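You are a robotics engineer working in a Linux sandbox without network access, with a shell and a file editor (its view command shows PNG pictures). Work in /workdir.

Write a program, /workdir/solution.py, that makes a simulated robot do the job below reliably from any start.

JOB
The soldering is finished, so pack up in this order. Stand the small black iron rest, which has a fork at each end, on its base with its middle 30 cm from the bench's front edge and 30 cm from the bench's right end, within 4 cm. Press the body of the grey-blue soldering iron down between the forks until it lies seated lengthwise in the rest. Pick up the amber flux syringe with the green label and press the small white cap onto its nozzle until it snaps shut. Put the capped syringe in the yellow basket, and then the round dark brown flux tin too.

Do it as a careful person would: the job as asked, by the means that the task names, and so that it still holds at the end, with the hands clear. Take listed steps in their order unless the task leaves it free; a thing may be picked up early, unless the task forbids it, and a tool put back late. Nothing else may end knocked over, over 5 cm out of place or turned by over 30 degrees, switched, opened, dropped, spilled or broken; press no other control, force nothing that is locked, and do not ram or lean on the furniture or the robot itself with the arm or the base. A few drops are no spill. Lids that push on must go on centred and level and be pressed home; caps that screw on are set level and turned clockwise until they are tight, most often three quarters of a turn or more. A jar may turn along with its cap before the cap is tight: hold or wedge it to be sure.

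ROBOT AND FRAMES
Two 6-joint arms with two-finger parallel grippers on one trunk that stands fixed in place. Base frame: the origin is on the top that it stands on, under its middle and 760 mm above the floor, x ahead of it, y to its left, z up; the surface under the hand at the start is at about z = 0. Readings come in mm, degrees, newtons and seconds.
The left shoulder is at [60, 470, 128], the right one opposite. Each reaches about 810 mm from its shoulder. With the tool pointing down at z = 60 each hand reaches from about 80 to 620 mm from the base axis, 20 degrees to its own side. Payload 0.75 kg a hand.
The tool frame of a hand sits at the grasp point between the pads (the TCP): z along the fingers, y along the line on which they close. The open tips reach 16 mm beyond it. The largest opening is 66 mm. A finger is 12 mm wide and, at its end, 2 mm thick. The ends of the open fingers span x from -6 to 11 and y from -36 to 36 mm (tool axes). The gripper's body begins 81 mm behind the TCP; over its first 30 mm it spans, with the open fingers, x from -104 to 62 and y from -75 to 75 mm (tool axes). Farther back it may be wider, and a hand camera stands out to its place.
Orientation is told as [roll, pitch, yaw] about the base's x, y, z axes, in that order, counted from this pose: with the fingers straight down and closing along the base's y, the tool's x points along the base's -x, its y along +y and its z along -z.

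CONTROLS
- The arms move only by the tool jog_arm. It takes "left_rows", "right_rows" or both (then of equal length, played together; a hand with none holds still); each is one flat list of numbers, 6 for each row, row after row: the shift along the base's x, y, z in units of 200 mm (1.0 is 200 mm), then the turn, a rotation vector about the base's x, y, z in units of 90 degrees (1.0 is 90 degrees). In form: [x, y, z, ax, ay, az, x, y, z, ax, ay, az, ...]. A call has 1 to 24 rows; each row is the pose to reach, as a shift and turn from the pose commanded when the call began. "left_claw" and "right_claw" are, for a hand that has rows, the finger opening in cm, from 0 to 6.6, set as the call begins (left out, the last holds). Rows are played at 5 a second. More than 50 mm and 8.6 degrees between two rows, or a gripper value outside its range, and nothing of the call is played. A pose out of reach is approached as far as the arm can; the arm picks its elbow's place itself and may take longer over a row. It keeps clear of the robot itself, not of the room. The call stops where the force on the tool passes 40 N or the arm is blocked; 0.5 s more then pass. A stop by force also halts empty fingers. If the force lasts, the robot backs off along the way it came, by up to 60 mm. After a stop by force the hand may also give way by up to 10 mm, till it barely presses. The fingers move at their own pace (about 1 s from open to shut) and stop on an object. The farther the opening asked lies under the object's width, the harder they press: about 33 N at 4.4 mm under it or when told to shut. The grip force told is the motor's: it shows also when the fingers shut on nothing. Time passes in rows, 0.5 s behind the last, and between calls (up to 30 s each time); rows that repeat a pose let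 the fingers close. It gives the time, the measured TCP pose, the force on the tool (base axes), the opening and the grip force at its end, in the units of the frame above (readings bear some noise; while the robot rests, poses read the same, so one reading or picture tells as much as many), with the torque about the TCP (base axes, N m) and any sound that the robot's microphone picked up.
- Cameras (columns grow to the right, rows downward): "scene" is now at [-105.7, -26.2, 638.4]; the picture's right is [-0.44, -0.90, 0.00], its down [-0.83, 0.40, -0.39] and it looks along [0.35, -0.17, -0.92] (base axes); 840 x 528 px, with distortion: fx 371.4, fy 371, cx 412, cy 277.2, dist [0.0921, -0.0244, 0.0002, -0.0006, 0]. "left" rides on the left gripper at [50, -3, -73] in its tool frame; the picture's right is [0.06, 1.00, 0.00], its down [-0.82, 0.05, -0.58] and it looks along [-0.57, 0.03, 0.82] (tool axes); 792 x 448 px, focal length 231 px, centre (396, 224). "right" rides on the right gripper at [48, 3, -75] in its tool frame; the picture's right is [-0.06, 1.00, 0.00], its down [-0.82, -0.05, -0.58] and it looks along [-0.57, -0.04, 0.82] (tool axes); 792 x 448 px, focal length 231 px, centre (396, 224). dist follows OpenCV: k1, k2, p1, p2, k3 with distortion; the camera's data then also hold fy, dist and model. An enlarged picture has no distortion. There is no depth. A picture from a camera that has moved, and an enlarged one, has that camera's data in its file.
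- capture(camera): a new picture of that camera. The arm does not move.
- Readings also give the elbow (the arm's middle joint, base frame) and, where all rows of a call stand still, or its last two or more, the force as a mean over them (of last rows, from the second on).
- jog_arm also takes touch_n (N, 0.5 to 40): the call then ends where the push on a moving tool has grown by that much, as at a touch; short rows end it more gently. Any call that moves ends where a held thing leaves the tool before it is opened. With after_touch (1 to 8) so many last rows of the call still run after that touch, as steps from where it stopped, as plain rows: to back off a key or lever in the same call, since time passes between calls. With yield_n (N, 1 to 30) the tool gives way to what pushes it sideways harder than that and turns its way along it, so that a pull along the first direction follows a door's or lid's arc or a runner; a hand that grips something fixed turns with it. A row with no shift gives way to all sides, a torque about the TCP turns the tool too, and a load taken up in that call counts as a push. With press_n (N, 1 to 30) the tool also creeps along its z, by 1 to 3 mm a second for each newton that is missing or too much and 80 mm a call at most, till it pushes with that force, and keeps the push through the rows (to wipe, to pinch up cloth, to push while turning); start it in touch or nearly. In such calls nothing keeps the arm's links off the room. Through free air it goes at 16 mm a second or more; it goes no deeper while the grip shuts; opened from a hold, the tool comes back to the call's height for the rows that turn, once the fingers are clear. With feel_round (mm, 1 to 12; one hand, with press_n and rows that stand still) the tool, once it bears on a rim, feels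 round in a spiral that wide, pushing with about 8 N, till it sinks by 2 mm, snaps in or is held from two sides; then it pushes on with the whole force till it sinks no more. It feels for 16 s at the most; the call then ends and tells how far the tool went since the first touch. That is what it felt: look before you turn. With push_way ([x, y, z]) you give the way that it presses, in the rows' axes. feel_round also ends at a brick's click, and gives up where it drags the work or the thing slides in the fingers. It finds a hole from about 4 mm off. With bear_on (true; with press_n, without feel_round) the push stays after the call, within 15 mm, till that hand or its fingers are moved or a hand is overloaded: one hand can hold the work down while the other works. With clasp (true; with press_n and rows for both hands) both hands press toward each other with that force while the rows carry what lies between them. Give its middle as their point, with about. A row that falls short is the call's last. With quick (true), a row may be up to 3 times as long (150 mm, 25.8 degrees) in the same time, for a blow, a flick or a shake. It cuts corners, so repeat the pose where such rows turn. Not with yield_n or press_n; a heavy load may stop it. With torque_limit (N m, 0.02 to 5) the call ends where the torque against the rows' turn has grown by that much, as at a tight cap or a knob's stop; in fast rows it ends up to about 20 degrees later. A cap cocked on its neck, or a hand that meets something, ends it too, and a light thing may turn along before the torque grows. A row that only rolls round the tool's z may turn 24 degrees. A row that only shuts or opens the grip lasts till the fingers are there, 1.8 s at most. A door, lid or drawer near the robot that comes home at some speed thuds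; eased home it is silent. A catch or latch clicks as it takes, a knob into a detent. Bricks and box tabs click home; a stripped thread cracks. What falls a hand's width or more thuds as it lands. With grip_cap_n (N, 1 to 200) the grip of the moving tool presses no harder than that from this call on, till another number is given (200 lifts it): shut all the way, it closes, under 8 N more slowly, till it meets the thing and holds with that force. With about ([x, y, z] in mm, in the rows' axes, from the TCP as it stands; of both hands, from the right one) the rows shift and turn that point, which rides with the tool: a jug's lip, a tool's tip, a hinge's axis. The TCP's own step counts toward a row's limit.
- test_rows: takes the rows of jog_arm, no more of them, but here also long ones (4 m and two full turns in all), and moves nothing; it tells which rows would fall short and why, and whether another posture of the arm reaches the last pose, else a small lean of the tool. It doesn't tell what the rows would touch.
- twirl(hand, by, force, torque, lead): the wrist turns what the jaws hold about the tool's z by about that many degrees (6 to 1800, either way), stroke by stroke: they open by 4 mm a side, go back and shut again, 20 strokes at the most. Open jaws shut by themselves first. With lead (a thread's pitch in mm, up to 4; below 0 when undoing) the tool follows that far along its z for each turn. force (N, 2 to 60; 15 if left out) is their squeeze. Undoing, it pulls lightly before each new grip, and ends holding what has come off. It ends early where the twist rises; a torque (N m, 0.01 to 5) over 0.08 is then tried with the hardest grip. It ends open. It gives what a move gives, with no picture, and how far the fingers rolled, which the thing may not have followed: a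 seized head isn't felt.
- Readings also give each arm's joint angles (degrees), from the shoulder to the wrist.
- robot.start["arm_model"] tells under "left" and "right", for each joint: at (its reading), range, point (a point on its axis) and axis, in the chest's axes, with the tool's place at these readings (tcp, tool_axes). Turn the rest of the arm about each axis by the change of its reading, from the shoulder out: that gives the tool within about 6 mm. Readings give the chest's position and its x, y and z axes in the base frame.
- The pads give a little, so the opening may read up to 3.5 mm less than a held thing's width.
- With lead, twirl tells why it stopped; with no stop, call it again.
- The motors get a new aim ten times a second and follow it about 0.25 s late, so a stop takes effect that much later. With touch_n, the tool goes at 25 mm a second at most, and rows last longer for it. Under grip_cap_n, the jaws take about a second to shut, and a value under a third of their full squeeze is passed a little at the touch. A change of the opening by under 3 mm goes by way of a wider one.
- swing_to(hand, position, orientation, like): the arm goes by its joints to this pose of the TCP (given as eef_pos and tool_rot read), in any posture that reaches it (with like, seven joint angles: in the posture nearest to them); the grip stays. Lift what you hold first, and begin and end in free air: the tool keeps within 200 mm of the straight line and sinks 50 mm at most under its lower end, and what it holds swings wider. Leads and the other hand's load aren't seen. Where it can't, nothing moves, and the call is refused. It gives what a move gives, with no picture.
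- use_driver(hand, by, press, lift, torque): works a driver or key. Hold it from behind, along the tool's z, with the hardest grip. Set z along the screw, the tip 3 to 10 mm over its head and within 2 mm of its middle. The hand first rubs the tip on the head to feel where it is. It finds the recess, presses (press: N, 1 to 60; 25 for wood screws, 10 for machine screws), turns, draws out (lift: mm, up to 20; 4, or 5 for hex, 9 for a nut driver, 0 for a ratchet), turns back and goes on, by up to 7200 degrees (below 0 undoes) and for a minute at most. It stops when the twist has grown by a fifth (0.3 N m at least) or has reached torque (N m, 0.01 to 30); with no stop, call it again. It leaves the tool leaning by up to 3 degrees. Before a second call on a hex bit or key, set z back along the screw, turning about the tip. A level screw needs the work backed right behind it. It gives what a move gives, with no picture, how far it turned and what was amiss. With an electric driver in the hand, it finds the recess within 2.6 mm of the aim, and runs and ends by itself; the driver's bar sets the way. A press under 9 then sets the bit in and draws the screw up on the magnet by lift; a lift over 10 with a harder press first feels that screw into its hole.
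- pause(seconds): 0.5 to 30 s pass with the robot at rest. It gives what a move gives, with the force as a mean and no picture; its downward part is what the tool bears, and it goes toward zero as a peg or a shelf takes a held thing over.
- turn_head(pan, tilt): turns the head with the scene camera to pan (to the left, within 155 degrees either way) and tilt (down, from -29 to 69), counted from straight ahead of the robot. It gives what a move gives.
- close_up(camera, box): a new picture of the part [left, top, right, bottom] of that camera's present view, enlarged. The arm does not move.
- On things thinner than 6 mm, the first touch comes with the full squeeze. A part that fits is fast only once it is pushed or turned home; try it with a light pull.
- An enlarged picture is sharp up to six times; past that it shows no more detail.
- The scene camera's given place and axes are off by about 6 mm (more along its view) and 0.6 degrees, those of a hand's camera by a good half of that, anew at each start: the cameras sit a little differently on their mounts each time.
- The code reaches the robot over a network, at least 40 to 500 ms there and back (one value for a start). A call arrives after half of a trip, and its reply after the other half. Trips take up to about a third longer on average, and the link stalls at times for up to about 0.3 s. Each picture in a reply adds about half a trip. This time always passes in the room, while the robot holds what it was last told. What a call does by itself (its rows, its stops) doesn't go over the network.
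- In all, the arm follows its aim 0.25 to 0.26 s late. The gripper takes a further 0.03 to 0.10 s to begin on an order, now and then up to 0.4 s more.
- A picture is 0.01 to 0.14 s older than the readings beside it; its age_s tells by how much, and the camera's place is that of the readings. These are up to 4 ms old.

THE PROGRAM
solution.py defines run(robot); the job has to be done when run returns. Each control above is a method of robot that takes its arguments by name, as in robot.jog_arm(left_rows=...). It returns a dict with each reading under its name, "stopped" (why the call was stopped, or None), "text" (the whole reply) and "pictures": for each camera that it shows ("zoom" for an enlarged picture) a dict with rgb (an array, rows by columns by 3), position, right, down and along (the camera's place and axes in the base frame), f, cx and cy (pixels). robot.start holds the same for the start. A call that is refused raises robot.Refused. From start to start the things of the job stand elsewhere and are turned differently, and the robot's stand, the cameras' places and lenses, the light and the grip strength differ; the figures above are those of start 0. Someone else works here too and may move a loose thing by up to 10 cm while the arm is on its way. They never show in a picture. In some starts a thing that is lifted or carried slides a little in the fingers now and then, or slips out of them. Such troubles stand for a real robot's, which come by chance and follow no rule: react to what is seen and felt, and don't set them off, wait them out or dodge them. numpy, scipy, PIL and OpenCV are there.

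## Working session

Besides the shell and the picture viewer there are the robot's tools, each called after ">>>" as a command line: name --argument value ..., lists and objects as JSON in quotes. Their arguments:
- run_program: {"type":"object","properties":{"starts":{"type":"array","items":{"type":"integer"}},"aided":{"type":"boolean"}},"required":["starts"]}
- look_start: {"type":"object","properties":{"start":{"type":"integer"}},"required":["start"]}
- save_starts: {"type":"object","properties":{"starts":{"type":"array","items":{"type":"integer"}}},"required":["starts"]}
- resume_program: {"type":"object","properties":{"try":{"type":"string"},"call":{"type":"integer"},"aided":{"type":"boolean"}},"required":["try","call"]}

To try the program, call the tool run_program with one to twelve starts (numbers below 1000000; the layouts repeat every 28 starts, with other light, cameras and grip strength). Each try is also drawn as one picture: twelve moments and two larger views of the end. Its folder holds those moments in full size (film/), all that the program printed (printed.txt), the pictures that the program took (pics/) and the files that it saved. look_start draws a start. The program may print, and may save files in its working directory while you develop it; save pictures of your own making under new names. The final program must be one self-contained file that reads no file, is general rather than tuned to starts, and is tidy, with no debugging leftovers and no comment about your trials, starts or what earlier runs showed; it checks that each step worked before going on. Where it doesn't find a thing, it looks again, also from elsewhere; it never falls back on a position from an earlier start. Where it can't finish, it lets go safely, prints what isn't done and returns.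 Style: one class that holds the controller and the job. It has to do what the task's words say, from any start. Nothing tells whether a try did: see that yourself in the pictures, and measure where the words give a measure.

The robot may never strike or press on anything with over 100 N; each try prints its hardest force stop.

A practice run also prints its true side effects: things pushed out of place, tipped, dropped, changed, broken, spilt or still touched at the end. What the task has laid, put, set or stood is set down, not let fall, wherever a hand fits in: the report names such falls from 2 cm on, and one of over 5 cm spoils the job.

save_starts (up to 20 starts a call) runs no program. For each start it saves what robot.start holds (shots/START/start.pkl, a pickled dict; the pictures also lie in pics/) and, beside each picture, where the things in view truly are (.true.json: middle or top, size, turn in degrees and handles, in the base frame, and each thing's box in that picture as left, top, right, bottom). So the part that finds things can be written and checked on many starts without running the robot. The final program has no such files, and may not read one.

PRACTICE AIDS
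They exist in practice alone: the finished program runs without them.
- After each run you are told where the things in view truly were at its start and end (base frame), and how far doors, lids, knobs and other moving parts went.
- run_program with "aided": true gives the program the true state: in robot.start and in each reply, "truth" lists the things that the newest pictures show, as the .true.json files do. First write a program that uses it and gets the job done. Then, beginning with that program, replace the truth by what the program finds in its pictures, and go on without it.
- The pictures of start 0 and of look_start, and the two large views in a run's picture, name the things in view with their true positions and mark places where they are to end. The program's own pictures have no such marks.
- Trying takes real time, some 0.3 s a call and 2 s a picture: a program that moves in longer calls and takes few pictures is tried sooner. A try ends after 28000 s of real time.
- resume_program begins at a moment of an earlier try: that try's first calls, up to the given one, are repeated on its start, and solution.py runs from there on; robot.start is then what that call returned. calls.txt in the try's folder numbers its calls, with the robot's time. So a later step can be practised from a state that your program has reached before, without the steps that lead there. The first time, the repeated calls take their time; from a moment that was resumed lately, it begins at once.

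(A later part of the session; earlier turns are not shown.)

>>> run_program --starts '[28,36,47,50,52,33,39,48]' --aided true

```text
start 28: the program ran to its end; ended at 834 s after 418 calls; force stops 0; side effects: none; picture: runs/028_start28/film.png
truly, at the start (base frame, mm): soldering iron rest middle [365.0, -118.0, 14.0], turned 167.0 degrees; cordless soldering iron middle [32.0, -224.0, 9.0], turned 97.0 degrees; iron rest top [359.0, -117.0, 18.0], turned 167.0 degrees; flux syringe middle [121.0, -166.0, 9.0], turned -81.0 degrees; yellow basket middle [275.0, 120.0, 47.0], turned -90.0 degrees; burnt flux tin middle [115.0, 11.0, 5.0], turned -12.0 degrees; yellow tester screwdriver middle [408.0, 471.0, 9.0], turned 40.0 degrees; green precision screwdriver middle [475.0, 421.0, 10.0], turned -6.0 degrees; power bank button middle [364.0, -395.0, 19.0], slid to -0.0 (shut 0.0, open 2.0); yellow precision screwdriver middle [471.0, 465.0, 10.0], turned -156.0 degrees; black SIM tray middle [461.0, 480.0, 3.0], turned 118.0 degrees; charging board middle [280.0, -370.0, 3.0], turned -90.0 degrees; thin grey flex strip middle [470.0, 400.0, 3.0], turned -16.0 degrees; blue rear housing middle [426.0, 590.0, 10.0], turned 48.0 degrees; charger power button middle [427.0, -282.0, 25.0], slid to -0.0 (shut 0.0, open 2.0); silver SIM tray middle [512.0, 437.0, 3.0], turned -134.0 degrees
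truly, at the end (base frame, mm): soldering iron rest middle [237.0, -222.0, 14.0], turned 137.0 degrees; repair bench top [294.0, 117.0, 0.0], turned -90.0 degrees; cordless soldering iron middle [235.0, -221.0, 27.0], turned 138.0 degrees; iron rest top [233.0, -218.0, 18.0], turned 137.0 degrees; flux syringe middle [269.0, 151.0, 36.0], turned 162.0 degrees; yellow basket middle [274.0, 120.0, 47.0], turned -90.0 degrees; burnt flux tin middle [279.0, 181.0, 8.0], turned -160.0 degrees; soldering iron power button middle [285.0, -266.0, 36.0], slid to -0.0 (shut 0.0, open 2.0); red opened phone middle [260.0, 300.0, 4.0], turned 0.0 degrees; charging board middle [280.0, -370.0, 3.0], turned -90.0 degrees; long tweezers middle [294.0, 196.0, 98.0], turned -92.0 degrees; syringe cap middle [232.0, 164.0, 65.0], turned 72.0 degrees; yellow tester screwdriver middle [408.0, 471.0, 9.0], turned 40.0 degrees; dark rubber block middle [276.0, 116.0, 101.0], turned -87.0 degrees; blue pry tool middle [248.0, 144.0, 9.0], turned -87.0 degrees; charger power button middle [427.0, -282.0, 25.0], slid to -0.0 (shut 0.0, open 2.0)
truly, parts that move: power bank button slides from 0 (shut) to 2 (open) mm: -0 at the start, -0 to -0 on the way, -0 at the end; charger power button slides from 0 (shut) to 2 (open) mm: -0 at the start, -0 to -0 on the way, -0 at the end; soldering iron power button slides from 0 (shut) to 2 (open) mm: -0 at the start, -0 to -0 on the way, -0 at the end; hot plate dial turns from -50 (shut) to 50 (open) degrees: -50 at the start, -50 to -50 on the way, -50 at the end; hot plate power button slides from 0 (shut) to 2 (open) mm: -0 at the start, -0 to -0 on the way, -0 at the end; charger lid turns from 0 (shut) to 105 (open) degrees: -0 at the start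, -0 to -0 on the way, -0 at the end
Looking again, because the load of the right hand has slipped
Looking again, because the load of the right hand has slipped
Looking again, because the load of the right hand has slipped
Looking again, because the load of the right hand has slipped
Looking again, because the load of the left hand has slipped

start 36: the program ran to its end; ended at 2009 s after 940 calls; force stops 0; side effects: none; picture: runs/028_start36/film.png
truly, at the start (base frame, mm): soldering iron rest middle [296.0, -154.0, 14.0], turned 5.0 degrees; cordless soldering iron middle [81.0, -313.0, 9.0], turned -18.0 degrees; iron rest top [302.0, -153.0, 18.0], turned 5.0 degrees; flux syringe middle [121.0, -216.0, 9.0], turned -81.0 degrees; yellow basket middle [275.0, 70.0, 47.0], turned -90.0 degrees; burnt flux tin middle [130.0, -64.0, 5.0], turned 16.0 degrees; yellow tester screwdriver middle [408.0, 421.0, 9.0], turned 40.0 degrees; blue rear housing middle [426.0, 540.0, 10.0], turned 48.0 degrees; charger power button middle [427.0, -332.0, 25.0], slid to -0.0 (shut 0.0, open 2.0); black SIM tray middle [461.0, 430.0, 3.0], turned 118.0 degrees; yellow precision screwdriver middle [471.0, 415.0, 10.0], turned -156.0 degrees; power bank button middle [364.0, -445.0, 19.0], slid to -0.0 (shut 0.0, open 2.0); green precision screwdriver middle [475.0, 371.0, 10.0], turned -6.0 degrees; charging board middle [280.0, -420.0, 3.0], turned -90.0 degrees; black and silver mid-frame middle [500.0, 519.0, 5.0], turned -26.0 degrees; charger lid middle [486.0, -299.0, 33.0], turned to -0.0 degrees (shut 0.0, open 105.0)
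truly, at the end (base frame, mm): soldering iron rest middle [235.0, -273.0, 14.0], turned 15.0 degrees; repair bench top [294.0, 67.0, 0.0], turned -90.0 degrees; cordless soldering iron middle [242.0, -273.0, 27.0], turned 14.0 degrees; iron rest top [241.0, -272.0, 18.0], turned 15.0 degrees; flux syringe middle [260.0, 102.0, 12.0], turned 66.0 degrees; yellow basket middle [263.0, 76.0, 47.0], turned -85.0 degrees; burnt flux tin middle [244.0, 125.0, 37.0], turned -27.0 degrees; soldering iron power button middle [176.0, -290.0, 36.0], slid to -0.0 (shut 0.0, open 2.0); charging board middle [280.0, -420.0, 3.0], turned -90.0 degrees; red opened phone middle [260.0, 250.0, 4.0], turned 0.0 degrees; power bank button middle [364.0, -445.0, 19.0], slid to -0.0 (shut 0.0, open 2.0); long tweezers middle [275.0, 153.0, 98.0], turned -83.0 degrees; yellow tester screwdriver middle [408.0, 421.0, 9.0], turned 40.0 degrees; charger power button middle [427.0, -332.0, 25.0], slid to -0.0 (shut 0.0, open 2.0); green precision screwdriver middle [475.0, 371.0, 10.0], turned -6.0 degrees; wireless power bank middle [445.0, -420.0, 9.0], turned -90.0 degrees
truly, parts that move: charger power button slides from 0 (shut) to 2 (open) mm: -0 at the start, -0 to -0 on the way, -0 at the end; power bank button slides from 0 (shut) to 2 (open) mm: -0 at the start, -0 to -0 on the way, -0 at the end; charger lid turns from 0 (shut) to 105 (open) degrees: -0 at the start, -0 to -0 on the way, -0 at the end; soldering iron power button slides from 0 (shut) to 2 (open) mm: -0 at the start, -0 to -0 on the way, -0 at the end; hot plate dial turns from -50 (shut) to 50 (open) degrees: -50 at the start, -50 to -50 on the way, -50 at the end; hot plate power button slides from 0 (shut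) to 2 (open) mm: -0 at the start, -0 to -0 on the way, -0 at the end; left phone screw turns from 0 (shut) to 1080 (open) degrees: 1080 at the start, 1080 to 1080 on the way, 1080 at the end; right phone screw turns from 0 (shut) to 1080 (open) degrees: 1080 at the start, 1080 to 1080 on the way, 1080 at the end
Looking again, because the rest is not where it was
Looking again, because the right arm was stopped in row 8 (right hand): the held thing left the tool; the commanded pose is now the measured one
Looking again, because the right arm was stopped in row 10 (right hand): the held thing left the tool; the commanded pose is now the measured one
Looking again, because the load of the right hand has slipped
Looking again, because the load of the right hand has slipped
Looking again, because the load of the right hand has slipped
Looking again, because the load of the right hand has slipped
Looking again, because the cap has not snapped on
Looking again, because the load of the left hand has slipped
Looking again, because the syringe cannot be found
Looking again, because the syringe cannot be found
Looking again, because the syringe cannot be found
Looking again, because the syringe cannot be found
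Looking again, because the syringe cannot be found
Looking again, because the syringe cannot be found
Not done: capping the syringe

start 47: the program ran to its end; ended at 1809 s after 901 calls; force stops 0; side effects: none; picture: runs/028_start47/film.png
truly, at the start (base frame, mm): soldering iron rest middle [302.0, -125.0, 14.0], turned 67.0 degrees; cordless soldering iron middle [110.0, -303.0, 9.0], turned -90.0 degrees; iron rest top [304.0, -119.0, 18.0], turned 67.0 degrees; flux syringe middle [121.0, -166.0, 9.0], turned -81.0 degrees; yellow basket middle [275.0, 120.0, 47.0], turned -90.0 degrees; burnt flux tin middle [2.0, -105.0, 5.0], turned 147.0 degrees; yellow tester screwdriver middle [408.0, 471.0, 9.0], turned 40.0 degrees; green precision screwdriver middle [475.0, 421.0, 10.0], turned -6.0 degrees; charging board middle [280.0, -370.0, 3.0], turned -90.0 degrees; yellow precision screwdriver middle [471.0, 465.0, 10.0], turned -156.0 degrees; black SIM tray middle [461.0, 480.0, 3.0], turned 118.0 degrees; power bank button middle [364.0, -395.0, 19.0], slid to -0.0 (shut 0.0, open 2.0); thin grey flex strip middle [470.0, 400.0, 3.0], turned -16.0 degrees; blue rear housing middle [426.0, 590.0, 10.0], turned 48.0 degrees; silver SIM tray middle [512.0, 437.0, 3.0], turned -134.0 degrees; blue repair mat middle [499.0, 473.0, 5.0], turned -90.0 degrees
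truly, at the end (base frame, mm): soldering iron rest middle [237.0, -222.0, 14.0], turned 68.0 degrees; cordless soldering iron middle [241.0, -213.0, 27.0], turned 67.0 degrees; iron rest top [239.0, -216.0, 18.0], turned 68.0 degrees; flux syringe middle [88.0, -173.0, 9.0], turned -62.0 degrees; yellow basket middle [275.0, 120.0, 47.0], turned -90.0 degrees; burnt flux tin middle [2.0, -105.0, 5.0], turned 147.0 degrees; soldering iron power button middle [215.0, -275.0, 36.0], slid to -0.0 (shut 0.0, open 2.0); red opened phone middle [260.0, 300.0, 4.0], turned 0.0 degrees; charging board middle [280.0, -370.0, 3.0], turned -90.0 degrees; long tweezers middle [294.0, 196.0, 98.0], turned -92.0 degrees; power bank button middle [364.0, -395.0, 19.0], slid to -0.0 (shut 0.0, open 2.0); yellow tester screwdriver middle [408.0, 471.0, 9.0], turned 40.0 degrees; dark rubber block middle [276.0, 116.0, 101.0], turned -87.0 degrees; charger power button middle [427.0, -282.0, 25.0], slid to -0.0 (shut 0.0, open 2.0); wireless power bank middle [445.0, -370.0, 9.0], turned -90.0 degrees; syringe cap middle [65.0, -224.0, 6.0], turned -75.0 degrees
truly, parts that move: power bank button slides from 0 (shut) to 2 (open) mm: -0 at the start, -0 to -0 on the way, -0 at the end; soldering iron power button slides from 0 (shut) to 2 (open) mm: -0 at the start, -0 to -0 on the way, -0 at the end; hot plate dial turns from -50 (shut) to 50 (open) degrees: -50 at the start, -50 to -50 on the way, -50 at the end; hot plate power button slides from 0 (shut) to 2 (open) mm: -0 at the start, -0 to -0 on the way, -0 at the end; charger power button slides from 0 (shut) to 2 (open) mm: -0 at the start, -0 to -0 on the way, -0 at the end; charger lid turns from 0 (shut) to 105 (open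) degrees: -0 at the start, -0 to -0 on the way, -0 at the end; left phone screw turns from 0 (shut) to 1080 (open) degrees: 1080 at the start, 1080 to 1080 on the way, 1080 at the end
Looking again, because the iron has pivoted in the fingers
Looking again, because the load of the right hand has slipped
Looking again, because the load of the right hand has slipped
Looking again, because the load of the right hand has slipped
Looking again, because the load of the right hand has slipped
Looking again, because the load of the left hand has slipped
Looking again, because the cap has not snapped on
Looking again, because the cap is not where it was
Looking again, because the cap has not snapped on
Looking again, because the cap is not where it was
Looking again, because the cap cannot be found
Looking again, because the cap is not where it was
Looking again, because the cap cannot be found
Looking again, because the cap cannot be found
Looking again, because the cap is not where it was
Looking again, because the cap has not snapped on
Not done: capping the syringe, stowing the syringe, stowing the tin

start 50: the program ran to its end; ended at 1314 s after 522 calls; force stops 0; side effects: none; picture: runs/028_start50/film.png
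truly, at the start (base frame, mm): soldering iron rest middle [359.0, -136.0, 14.0], turned 21.0 degrees; repair bench top [294.0, 118.0, 0.0], turned -90.0 degrees; cordless soldering iron middle [5.0, -213.0, 9.0], turned 118.0 degrees; iron rest top [365.0, -134.0, 18.0], turned 21.0 degrees; flux syringe middle [121.0, -166.0, 9.0], turned -81.0 degrees; yellow basket middle [274.0, 120.0, 47.0], turned -90.0 degrees; burnt flux tin middle [96.0, 23.0, 5.0], turned -73.0 degrees; yellow tester screwdriver middle [408.0, 471.0, 9.0], turned 40.0 degrees; charger power button middle [427.0, -282.0, 25.0], slid to -0.0 (shut 0.0, open 2.0); green precision screwdriver middle [475.0, 421.0, 10.0], turned -6.0 degrees; power bank button middle [364.0, -395.0, 19.0], slid to -0.0 (shut 0.0, open 2.0); yellow precision screwdriver middle [471.0, 465.0, 10.0], turned -156.0 degrees; black SIM tray middle [461.0, 480.0, 3.0], turned 118.0 degrees; charging board middle [280.0, -370.0, 3.0], turned -90.0 degrees; thin grey flex strip middle [470.0, 400.0, 3.0], turned -16.0 degrees; blue rear housing middle [426.0, 590.0, 10.0], turned 48.0 degrees
truly, at the end (base frame, mm): soldering iron rest middle [232.0, -219.0, 14.0], turned 30.0 degrees; repair bench top [294.0, 118.0, 0.0], turned -90.0 degrees; cordless soldering iron middle [239.0, -216.0, 27.0], turned 30.0 degrees; iron rest top [237.0, -216.0, 18.0], turned 30.0 degrees; flux syringe middle [266.0, 157.0, 37.0], turned 172.0 degrees; yellow basket middle [272.0, 121.0, 47.0], turned -88.0 degrees; burnt flux tin middle [268.0, 188.0, 30.0], turned 0.0 degrees; soldering iron power button middle [181.0, -250.0, 36.0], slid to -0.0 (shut 0.0, open 2.0); red opened phone middle [260.0, 300.0, 4.0], turned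 0.0 degrees; charging board middle [280.0, -370.0, 3.0], turned -90.0 degrees; long tweezers middle [288.0, 197.0, 98.0], turned -90.0 degrees; syringe cap middle [227.0, 162.0, 68.0], turned -131.0 degrees; yellow tester screwdriver middle [408.0, 471.0, 9.0], turned 40.0 degrees; dark rubber block middle [273.0, 116.0, 101.0], turned -85.0 degrees; blue pry tool middle [237.0, 142.0, 9.0], turned -92.0 degrees; charger power button middle [427.0, -282.0, 25.0], slid to -0.0 (shut 0.0, open 2.0)
truly, parts that move: charger power button slides from 0 (shut) to 2 (open) mm: -0 at the start, -0 to -0 on the way, -0 at the end; power bank button slides from 0 (shut) to 2 (open) mm: -0 at the start, -0 to -0 on the way, -0 at the end; charger lid turns from 0 (shut) to 105 (open) degrees: -0 at the start, -0 to -0 on the way, -0 at the end; soldering iron power button slides from 0 (shut) to 2 (open) mm: -0 at the start, -0 to -0 on the way, -0 at the end; hot plate dial turns from -50 (shut) to 50 (open) degrees: -50 at the start, -50 to -50 on the way, -50 at the end; hot plate power button slides from 0 (shut) to 2 (open) mm: -0 at the start, -0 to -0 on the way, -0 at the end; left phone screw turns from 0 (shut) to 1080 (open) degrees: 1080 at the start, 1080 to 1080 on the way, 1080 at the end
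Looking again, because the rest is not where it was
Looking again, because the load of the right hand has slipped
Looking again, because the load of the right hand has slipped
Looking again, because the cap has not snapped on

start 52: the program ran to its end; ended at 1019 s after 439 calls; force stops 0; side effects: none; picture: runs/028_start52/film.png
truly, at the start (base frame, mm): soldering iron rest middle [317.0, -252.0, 14.0], turned -52.0 degrees; cordless soldering iron middle [-4.0, -288.0, 9.0], turned 88.0 degrees; iron rest top [321.0, -257.0, 18.0], turned -52.0 degrees; flux syringe middle [121.0, -216.0, 9.0], turned -81.0 degrees; yellow basket middle [274.0, 70.0, 47.0], turned -90.0 degrees; burnt flux tin middle [88.0, -126.0, 5.0], turned -166.0 degrees; power bank button middle [364.0, -445.0, 19.0], slid to -0.0 (shut 0.0, open 2.0); yellow tester screwdriver middle [408.0, 421.0, 9.0], turned 40.0 degrees; blue rear housing middle [426.0, 540.0, 10.0], turned 48.0 degrees; black SIM tray middle [461.0, 430.0, 3.0], turned 118.0 degrees; yellow precision screwdriver middle [471.0, 415.0, 10.0], turned -156.0 degrees; charger power button middle [427.0, -332.0, 25.0], slid to -0.0 (shut 0.0, open 2.0); wireless power bank middle [445.0, -420.0, 9.0], turned -90.0 degrees; green precision screwdriver middle [475.0, 371.0, 10.0], turned -6.0 degrees; charging board middle [280.0, -420.0, 3.0], turned -90.0 degrees; black and silver mid-frame middle [499.0, 519.0, 5.0], turned -26.0 degrees
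truly, at the end (base frame, mm): soldering iron rest middle [235.0, -274.0, 14.0], turned -52.0 degrees; repair bench top [294.0, 68.0, 0.0], turned -90.0 degrees; cordless soldering iron middle [239.0, -280.0, 27.0], turned -52.0 degrees; iron rest top [238.0, -278.0, 18.0], turned -52.0 degrees; flux syringe middle [259.0, 120.0, 42.0], turned -180.0 degrees; yellow basket middle [274.0, 70.0, 47.0], turned -90.0 degrees; burnt flux tin middle [279.0, 145.0, 29.0], turned -176.0 degrees; charging board middle [280.0, -420.0, 3.0], turned -90.0 degrees; soldering iron power button middle [198.0, -226.0, 36.0], slid to -0.0 (shut 0.0, open 2.0); red opened phone middle [260.0, 250.0, 4.0], turned 0.0 degrees; power bank button middle [364.0, -445.0, 19.0], slid to -0.0 (shut 0.0, open 2.0); yellow tester screwdriver middle [408.0, 421.0, 9.0], turned 40.0 degrees; long tweezers middle [293.0, 146.0, 98.0], turned -92.0 degrees; charger power button middle [427.0, -332.0, 25.0], slid to -0.0 (shut 0.0, open 2.0); syringe cap middle [228.0, 120.0, 81.0], turned 90.0 degrees; wireless power bank middle [445.0, -420.0, 9.0], turned -90.0 degrees
truly, parts that move: power bank button slides from 0 (shut) to 2 (open) mm: -0 at the start, -0 to -0 on the way, -0 at the end; charger power button slides from 0 (shut) to 2 (open) mm: -0 at the start, -0 to -0 on the way, -0 at the end; soldering iron power button slides from 0 (shut) to 2 (open) mm: -0 at the start, -0 to -0 on the way, -0 at the end; charger lid turns from 0 (shut) to 105 (open) degrees: -0 at the start, -0 to -0 on the way, -0 at the end; hot plate dial turns from -50 (shut) to 50 (open) degrees: -50 at the start, -50 to -50 on the way, -50 at the end; left phone screw turns from 0 (shut) to 1080 (open) degrees: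 1080 at the start, 1080 to 1080 on the way, 1080 at the end; hot plate power button slides from 0 (shut) to 2 (open) mm: -0 at the start, -0 to -0 on the way, -0 at the end
Looking again, because the load of the right hand has slipped
Looking again, because the load of the right hand has slipped
Looking again, because the load of the right hand has slipped
Looking again, because the load of the right hand has slipped
Looking again, because row 1 steps farther than a row can; nothing moved

start 33: the program ran to its end; ended at 1124 s after 521 calls; force stops 0; side effects: none; picture: runs/028_start33/film.png
truly, at the start (base frame, mm): soldering iron rest middle [230.0, -236.0, 14.0], turned 88.0 degrees; cordless soldering iron middle [-85.0, -354.0, 9.0], turned 14.0 degrees; iron rest top [230.0, -230.0, 18.0], turned 88.0 degrees; flux syringe middle [21.0, -266.0, 9.0], turned -81.0 degrees; yellow basket middle [174.0, 20.0, 47.0], turned -90.0 degrees; burnt flux tin middle [-93.0, -105.0, 5.0], turned 144.0 degrees; battery charger plug middle [540.0, -430.0, 110.0], turned -90.0 degrees; charger lid middle [387.0, -349.0, 33.0], turned to -0.0 degrees (shut 0.0, open 105.0); charger power button middle [327.0, -382.0, 25.0], slid to -0.0 (shut 0.0, open 2.0); black and silver mid-frame middle [399.0, 469.0, 5.0], turned -26.0 degrees; screen hot plate plug middle [540.0, -260.0, 110.0], turned -90.0 degrees; battery charger middle [375.0, -350.0, 14.0], turned -90.0 degrees; blue rear housing middle [326.0, 490.0, 10.0], turned 48.0 degrees; battery charger cord middle [502.0, -414.0, 23.0]; wireless power bank middle [345.0, -470.0, 9.0], turned -90.0 degrees; short blue charging board middle [424.0, 526.0, 4.0], turned 121.0 degrees
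truly, at the end (base frame, mm): soldering iron rest middle [139.0, -306.0, 14.0], turned 124.0 degrees; repair bench top [194.0, 17.0, 0.0], turned -90.0 degrees; cordless soldering iron middle [136.0, -299.0, 27.0], turned 125.0 degrees; iron rest top [136.0, -301.0, 18.0], turned 124.0 degrees; flux syringe middle [166.0, 54.0, 37.0], turned -172.0 degrees; yellow basket middle [172.0, 20.0, 47.0], turned -89.0 degrees; burnt flux tin middle [181.0, 77.0, 30.0], turned 1.0 degrees; soldering iron power button middle [174.0, -354.0, 36.0], slid to -0.0 (shut 0.0, open 2.0); yellow tester screwdriver middle [308.0, 371.0, 9.0], turned 40.0 degrees; charger power button middle [327.0, -382.0, 25.0], slid to -0.0 (shut 0.0, open 2.0); green precision screwdriver middle [375.0, 321.0, 10.0], turned -6.0 degrees; power bank button middle [264.0, -495.0, 19.0], slid to -0.0 (shut 0.0, open 2.0); charger lid middle [387.0, -349.0, 33.0], turned to -0.0 degrees (shut 0.0, open 105.0); charging board middle [180.0, -470.0, 3.0], turned -90.0 degrees; black SIM tray middle [361.0, 380.0, 3.0], turned 118.0 degrees; battery charger middle [375.0, -350.0, 14.0], turned -90.0 degrees
truly, parts that move: charger lid turns from 0 (shut) to 105 (open) degrees: -0 at the start, -0 to -0 on the way, -0 at the end; charger power button slides from 0 (shut) to 2 (open) mm: -0 at the start, -0 to -0 on the way, -0 at the end; hot plate dial turns from -50 (shut) to 50 (open) degrees: -50 at the start, -50 to -50 on the way, -50 at the end; hot plate power button slides from 0 (shut) to 2 (open) mm: -0 at the start, -0 to -0 on the way, -0 at the end; power bank button slides from 0 (shut) to 2 (open) mm: -0 at the start, -0 to -0 on the way, -0 at the end; soldering iron power button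 slides from 0 (shut) to 2 (open) mm: -0 at the start, -0 to -0 on the way, -0 at the end
Looking again, because the right arm was stopped in row 9 (right hand): the held thing left the tool; the commanded pose is now the measured one
Looking again, because the load of the right hand has slipped
Looking again, because the load of the right hand has slipped
Looking again, because the load of the right hand has slipped
Looking again, because the load of the right hand has slipped
Looking again, because the load of the left hand has slipped

start 39: the program ran to its end; ended at 1589 s after 753 calls; force stops 2, the hardest at 50 N; side effects: none; picture: runs/028_start39/film.png
truly, at the start (base frame, mm): soldering iron rest middle [207.0, -134.0, 14.0], turned -77.0 degrees; cordless soldering iron middle [-69.0, -308.0, 9.0], turned -62.0 degrees; iron rest top [208.0, -140.0, 18.0], turned -77.0 degrees; flux syringe middle [21.0, -166.0, 9.0], turned -81.0 degrees; yellow basket middle [175.0, 120.0, 47.0], turned -90.0 degrees; yellow precision screwdriver middle [371.0, 465.0, 10.0], turned -156.0 degrees; green precision screwdriver middle [375.0, 421.0, 10.0], turned -6.0 degrees; silver SIM tray middle [412.0, 437.0, 3.0], turned -134.0 degrees; blue repair mat middle [399.0, 473.0, 5.0], turned -90.0 degrees; black SIM tray middle [361.0, 480.0, 3.0], turned 118.0 degrees; microphone piece middle [392.0, 430.0, 3.0], turned 68.0 degrees; volume key middle [417.0, 508.0, 3.0], turned 86.0 degrees; shield plate middle [426.0, 422.0, 3.0], turned 107.0 degrees; key flex strip middle [437.0, 423.0, 4.0], turned -17.0 degrees; power bank button middle [264.0, -395.0, 19.0], slid to -0.0 (shut 0.0, open 2.0); small steel clip middle [419.0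, 407.0, 4.0], turned 133.0 degrees
truly, at the end (base frame, mm): soldering iron rest middle [140.0, -221.0, 14.0], turned -78.0 degrees; cordless soldering iron middle [141.0, -230.0, 27.0], turned -78.0 degrees; iron rest top [141.0, -227.0, 18.0], turned -78.0 degrees; flux syringe middle [170.0, 175.0, 37.0], turned 179.0 degrees; yellow basket middle [175.0, 120.0, 47.0], turned -90.0 degrees; burnt flux tin middle [184.0, 147.0, 30.0], turned 179.0 degrees; power bank button middle [264.0, -395.0, 19.0], slid to -0.0 (shut 0.0, open 2.0); charging board middle [180.0, -370.0, 3.0], turned -90.0 degrees; long tweezers middle [194.0, 196.0, 98.0], turned -92.0 degrees; charger power button middle [327.0, -282.0, 25.0], slid to -0.0 (shut 0.0, open 2.0); red opened phone middle [160.0, 300.0, 4.0], turned 0.0 degrees; yellow tester screwdriver middle [308.0, 471.0, 9.0], turned 40.0 degrees; wireless power bank middle [345.0, -370.0, 9.0], turned -90.0 degrees; green precision screwdriver middle [375.0, 421.0, 10.0], turned -6.0 degrees; dark grey phone middle [370.0, 334.0, 9.0], turned 13.0 degrees; thin grey flex strip middle [370.0, 400.0, 3.0], turned -16.0 degrees
truly, parts that move: power bank button slides from 0 (shut) to 2 (open) mm: -0 at the start, -0 to -0 on the way, -0 at the end; hot plate dial turns from -50 (shut) to 50 (open) degrees: -50 at the start, -50 to -50 on the way, -50 at the end; charger power button slides from 0 (shut) to 2 (open) mm: -0 at the start, -0 to -0 on the way, -0 at the end; charger lid turns from 0 (shut) to 105 (open) degrees: -0 at the start, -0 to -0 on the way, -0 at the end; soldering iron power button slides from 0 (shut) to 2 (open) mm: -0 at the start, -0 to -0 on the way, -0 at the end; right phone screw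 turns from 0 (shut) to 1080 (open) degrees: 1080 at the start, 1080 to 1080 on the way, 1080 at the end; hot plate power button slides from 0 (shut) to 2 (open) mm: -0 at the start, -0 to -0 on the way, -0 at the end
Looking again, because the load of the right hand has slipped
Looking again, because the load of the right hand has slipped
Looking again, because the load of the right hand has slipped
Looking again, because the load of the right hand has slipped
Looking again, because the load of the left hand has slipped
Looking again, because the cap has not snapped on
Looking again, because the right arm was stopped in row 1 (right hand): the force on the tool passed its limit at 40 N (the readings are from after the stop); the commanded pose is now the measured one
Looking again, because the right arm was stopped in row 1 (right hand): the force on the tool passed its limit at 50 N (the readings are from after the stop); the commanded pose is now the measured one
Looking again, because the syringe is not where it was

start 48: the program ran to its end; ended at 714 s after 375 calls; force stops 0; side effects: none; picture: runs/028_start48/film.png
truly, at the start (base frame, mm): soldering iron rest middle [260.0, -164.0, 14.0], turned 89.0 degrees; repair bench top [244.0, 67.0, 0.0], turned -90.0 degrees; cordless soldering iron middle [-29.0, -330.0, 9.0], turned 162.0 degrees; iron rest top [260.0, -158.0, 18.0], turned 89.0 degrees; flux syringe middle [71.0, -216.0, 9.0], turned -81.0 degrees; yellow basket middle [225.0, 70.0, 47.0], turned -90.0 degrees; burnt flux tin middle [-46.0, -128.0, 5.0], turned 50.0 degrees; yellow tester screwdriver middle [358.0, 421.0, 9.0], turned 40.0 degrees; charger power button middle [377.0, -332.0, 25.0], slid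 to -0.0 (shut 0.0, open 2.0); blue rear housing middle [376.0, 540.0, 10.0], turned 48.0 degrees; black SIM tray middle [411.0, 430.0, 3.0], turned 118.0 degrees; green precision screwdriver middle [425.0, 371.0, 10.0], turned -6.0 degrees; yellow precision screwdriver middle [421.0, 415.0, 10.0], turned -156.0 degrees; charger lid middle [436.0, -299.0, 33.0], turned to -0.0 degrees (shut 0.0, open 105.0); power bank button middle [314.0, -445.0, 19.0], slid to -0.0 (shut 0.0, open 2.0); black and silver mid-frame middle [450.0, 519.0, 5.0], turned -26.0 degrees
truly, at the end (base frame, mm): soldering iron rest middle [187.0, -271.0, 14.0], turned 118.0 degrees; repair bench top [244.0, 67.0, 0.0], turned -90.0 degrees; cordless soldering iron middle [183.0, -263.0, 27.0], turned 119.0 degrees; iron rest top [184.0, -265.0, 18.0], turned 118.0 degrees; flux syringe middle [219.0, 96.0, 36.0], turned -165.0 degrees; yellow basket middle [224.0, 70.0, 47.0], turned -90.0 degrees; burnt flux tin middle [231.0, 126.0, 30.0], turned 10.0 degrees; soldering iron power button middle [215.0, -322.0, 36.0], slid to -0.0 (shut 0.0, open 2.0); charging board middle [230.0, -420.0, 3.0], turned -90.0 degrees; power bank button middle [314.0, -445.0, 19.0], slid to -0.0 (shut 0.0, open 2.0); yellow tester screwdriver middle [358.0, 421.0, 9.0], turned 40.0 degrees; red opened phone middle [210.0, 250.0, 4.0], turned 0.0 degrees; charger power button middle [377.0, -332.0, 25.0], slid to -0.0 (shut 0.0, open 2.0); long tweezers middle [243.0, 146.0, 98.0], turned -92.0 degrees; wireless power bank middle [395.0, -420.0, 9.0], turned -90.0 degrees; green precision screwdriver middle [425.0, 371.0, 10.0], turned -6.0 degrees
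truly, parts that move: charger power button slides from 0 (shut) to 2 (open) mm: -0 at the start, -0 to -0 on the way, -0 at the end; charger lid turns from 0 (shut) to 105 (open) degrees: -0 at the start, -0 to -0 on the way, -0 at the end; power bank button slides from 0 (shut) to 2 (open) mm: -0 at the start, -0 to -0 on the way, -0 at the end; soldering iron power button slides from 0 (shut) to 2 (open) mm: -0 at the start, -0 to -0 on the way, -0 at the end; hot plate dial turns from -50 (shut) to 50 (open) degrees: -50 at the start, -50 to -50 on the way, -50 at the end
Looking again, because the load of the right hand has slipped
Looking again, because the load of the right hand has slipped
Looking again, because the load of the right hand has slipped
Looking again, because the load of the right hand has slipped
```

```bash
cd /workdir
for s in 36 47; do echo "=== $s"; grep -E "DROP|TROUBLE|fit (spot|confirm) .* (cap|syringe)|heard" runs/028_start$s/dev.txt | sed -E 's/ +/ /g; s/\[ /[/g; s/\.( |\])/\1/g; s/moved \[[^]]*\]//' | cut -c1-130 | sed -n '9,48p'; done
```

```text
=== 36
[83 t126] fit spot True syringe q (4, 0.81, 0.81, 0.7) at [121 -217 9] err [-0.5 -1.2 0 ] tilt 90
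[87 t126] fit confirm True cap q (0.82,) at [220 -152 6]  err [0.3 -1.6 0 ] tilt 0
[101 t172] TROUBLE the right arm was stopped in row 10 (right hand): the held thing left the tool; the commanded pose is now the m
[112 t181] fit confirm False syringe q (0.55,)
[114 t181] fit spot True syringe q (4, 0.82, 0.82, 0.69) at [121 -217 9] err [-0.4 -1.3 0 ] tilt 90
[118 t181] fit confirm True cap q (0.82,) at [220 -152 6]  err [0.3 -1.6 0 ] tilt 0
[193 t352] DROP cap 22 [220.7 -151.1 28.2] rpy[-0.2 0 0.1]
[195 t356] TROUBLE the load of the right hand has slipped
[203 t367] fit spot True cap q (125, 0.75, 0.86, 0.42) at [221 -213 6] err [0.4 -1.9 0 ] tilt 0
[209 t367] fit confirm False syringe q (0.56,)
[211 t367] fit spot True syringe q (4, 0.81, 0.81, 0.7) at [121 -217 9] err [-0.4 -1.3 0 ] tilt 90
[248 t448] DROP cap 19 [222.8 -213 24.9] rpy[0 -0.2 -0.5]
[250 t451] TROUBLE the load of the right hand has slipped
[258 t463] fit spot True cap q (125, 0.81, 0.9, 0.43) at [223 -212 6] err [-0.1 -1.2 0 ] tilt 0
[264 t463] fit confirm False syringe q (0.55,)
[266 t463] fit spot True syringe q (4, 0.82, 0.82, 0.7) at [121 -217 9] err [-0.4 -1.3 0 ] tilt 90
[284 t506] DROP cap 58 [224.4 -210.5 64.3] rpy[0 0.2 -0.2]
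[286 t509] TROUBLE the load of the right hand has slipped
[294 t521] fit spot True cap q (125, 0.91, 0.91, 0.46) at [226 -211 6] err [-0.1 -1.4 0 ] tilt 0
[300 t521] fit confirm False syringe q (0.56,)
[302 t521] fit spot True syringe q (4, 0.81, 0.81, 0.71) at [121 -217 9] err [-0.4 -1.2 0 ] tilt 90
[319 t565] DROP cap 19 [226.3 -211.1 24.1] rpy[-0 -0.2 -0.5]
[321 t568] TROUBLE the load of the right hand has slipped
[329 t580] fit spot True cap90 q (125, 0.84, 0.91, 0.75) at [222 -172 6] err [0 -0.7 0 ] tilt 90
[335 t580] fit confirm False syringe q (0.56,)
[337 t580] fit spot True syringe q (4, 0.81, 0.81, 0.69) at [121 -217 9] err [-0.4 -1.2 0 ] tilt 90
[449 t855] TROUBLE the cap has not snapped on
[488 t947] fit confirm False syringe q (0.58,)
[490 t947] fit spot True syringe q (4, 0.71, 0.71, 0.57) at [190 -141 9] err [-0.7 -1.1 0 ] tilt 90
[494 t947] fit confirm True cap180 q (0.86,) at [215 -221 5]  err [-0.3 -1.3 -0.9] tilt 180
[616 t1243] jog_arm TEXT ['the right tool went since the first touch: [-6.0, -1.3, -2.6]', 'heard: snap', 'stopped in row 6 (right
[621 t1275] DROP capped 23 [57.2 -219.1 60.6] rpy[-69.2 -83.2 -57 ]
[624 t1281] TROUBLE the load of the left hand has slipped
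[633 t1295] fit confirm True syringe q (0.67,) at [54 -211 43]  err [-0.4 -2.3 0 ] tilt 0
[712 t1530] jog_arm TEXT ['heard: pop'] None
[731 t1563] fit spot False cap q (100, 0.45, 0.73, 0.54)
[736 t1575] fit spot True cap90 q (75, 0.46, 0.74, 0.54) at [247 273 6] err [9.3 215.5 -5 ] tilt 90
[764 t1645] TROUBLE the syringe cannot be found
[771 t1651] fit confirm True cap90 q (0.61,) at [248 272 6]  err [9.7 215.3 -5 ] tilt 90
[798 t1717] TROUBLE the syringe cannot be found
=== 47
[141 t252] fit spot True cap q (125, 0.87, 0.93, 0.51) at [219 -97 6] err [0.4 0.7 0 ] tilt 0
[147 t252] fit confirm True syringe q (0.62,) at [174 -125 9]  err [0.4 1.2 0 ] tilt 90
[165 t297] DROP cap 44 [218.7 -97.8 48.9] rpy[-0.6 0 0.3]
[167 t300] TROUBLE the load of the right hand has slipped
[175 t311] fit spot True cap q (100, 0.92, 0.95, 0.5) at [218 -96 6] err [1.2 0.9 0 ] tilt 0
[181 t311] fit confirm True syringe q (0.62,) at [175 -125 9]  err [0.5 1.1 0 ] tilt 90
[199 t352] DROP cap 27 [216.7 -96.7 33 ] rpy[-0.5 0.4 0.1]
[201 t355] TROUBLE the load of the right hand has slipped
[209 t366] fit spot True cap q (100, 0.88, 0.94, 0.52) at [218 -96 6] err [1.3 1 0 ] tilt 0
[215 t366] fit confirm True syringe q (0.63,) at [174 -125 9]  err [0.3 1.2 0 ] tilt 90
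[233 t408] DROP cap 34 [217.2 -97.8 40.1] rpy[-0.2 0 0.2]
[235 t412] TROUBLE the load of the right hand has slipped
[243 t423] fit spot True cap q (100, 0.94, 0.96, 0.48) at [218 -97 6] err [1.3 1.4 0 ] tilt 0
[249 t423] fit confirm True syringe q (0.64,) at [174 -125 9]  err [0.4 1.2 0 ] tilt 90
[287 t536] DROP syringe 22 [93 -146.2 67.4] rpy[75.4 -89.2 134.8]
[290 t542] TROUBLE the load of the left hand has slipped
[310 t580] fit confirm True syringe q (0.63,) at [96 -147 43]  err [0.7 1.6 0 ] tilt 0
[318 t580] fit confirm True cap q (0.75,) at [189 -321 5]  err [1.6 0.5 -0.9] tilt 0
[377 t745] TROUBLE the cap has not snapped on
[413 t820] fit confirm False syringe q (0.58,)
[415 t820] fit spot True syringe q (6, 0.72, 0.72, 0.56) at [91 -167 9] err [-0.2 1.2 0 ] tilt 90
[419 t820] fit confirm True cap180 q (0.76,) at [65 -244 5]  err [0.3 0.3 -1 ] tilt 0
[441 t873] TROUBLE the cap is not where it was
[448 t884] fit confirm False cap90 q (0.26,)
[450 t884] fit spot True cap q (100, 0.97, 0.97, 0.55) at [51 -244 6] err [-0 1.3 0 ] tilt 180
[456 t884] fit confirm False syringe q (0.57,)
[458 t884] fit spot True syringe q (4, 0.74, 0.74, 0.65) at [91 -167 9] err [-0.2 1.2 0 ] tilt 90
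[526 t1060] TROUBLE the cap has not snapped on
[538 t1086] TROUBLE the cap is not where it was
[558 t1132] fit confirm False cap180 q (0.53,)
[561 t1132] fit spot False cap180 q (150, 0.9, 0.95, 0.54)
[565 t1144] fit spot False cap180 q (100, 0.82, 0.93, 0.56)
[569 t1152] fit spot False cap180 q (125, 0.8, 0.93, 0.55)
[572 t1160] fit confirm False cap180 q (0.54,)
[578 t1160] fit confirm False syringe q (0.56,)
[580 t1160] fit spot True syringe q (4, 0.73, 0.73, 0.64) at [90 -167 9] err [0.5 1.5 0 ] tilt 90
[586 t1171] fit spot False cap180 q (100, 0.58, 0.77, 0.53)
[594 t1192] fit spot False cap180 q (100, 0.41, 0.54, 0.48)
[598 t1209] TROUBLE the cap cannot be found
[605 t1213] fit spot False cap180 q (100, 0.85, 0.95, 0.56)
```

```bash
cd /workdir && wc -l dev/t53.txt; sort -k6 -n -r dev/t53.txt | head -14
```

```text
385 dev/t53.txt
023_start39 116 syringe 0.29 0.64 0.35 [ 3.  1.  8. -1. 22. -3.] err [-0.6 -1.6  0.9] tilt 105
025_start75 67 iron 0.59 0.82 0.23 [ -4.  -1.   1.   5. -28.  -4.] 
027_start47 96 iron 0.61 0.81 0.20 [ -4.   3.   6.   0. -22.   2.] err [-4.2 -0.1 15.1] tilt 20
023_start35 178 tin 0.49 0.67 0.17 [ -1. -10.  -3.   2.  16.   0.] err [ 4.2  9.  -7.6] tilt 78
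027_start47 93 iron 0.64 0.80 0.16 [ -3.   2.   2.   1. -18.   1.] err [-2.6  2.   9.6] tilt 24
025_start60 91 cap 0.66 0.82 0.15 [-1.  0.  5. -0. 15.  0.] 
025_start71 68 iron 0.67 0.81 0.14 [ -1.  -1.  -6.   1. -11.   1.] 
025_start64 110 cap 0.71 0.85 0.14 [-2.  1.  4. -0. 15.  0.] 
027_start43 309 syringe 0.63 0.76 0.13 [ 2.  0.  2. -0.  4. -0.] err [ 2.   0.4 -1.3] tilt 90
025_start71 73 iron 0.67 0.78 0.11 [  1.  -0.  -5.  -0. -11.   1.] 
023_start42 268 tin 0.65 0.75 0.10 [ -2.   0.  -0.  -5. -19.   2.] err [8.7 2.1 3.2] tilt 78
025_start78 208 tin 0.60 0.69 0.09 [ 2. -0. -2.  1. 14. -1.] 
023_start35 106 syringe 0.59 0.68 0.09 [-3.  1.  7. -1. -5.  1.] err [-3.4 -2.6 -5.7] tilt 1
027_start50 295 cap 0.84 0.92 0.08 [-1. -0.  4.  0. 15. -0.] err [ 1.8  0.5 -0.9] tilt 179
```

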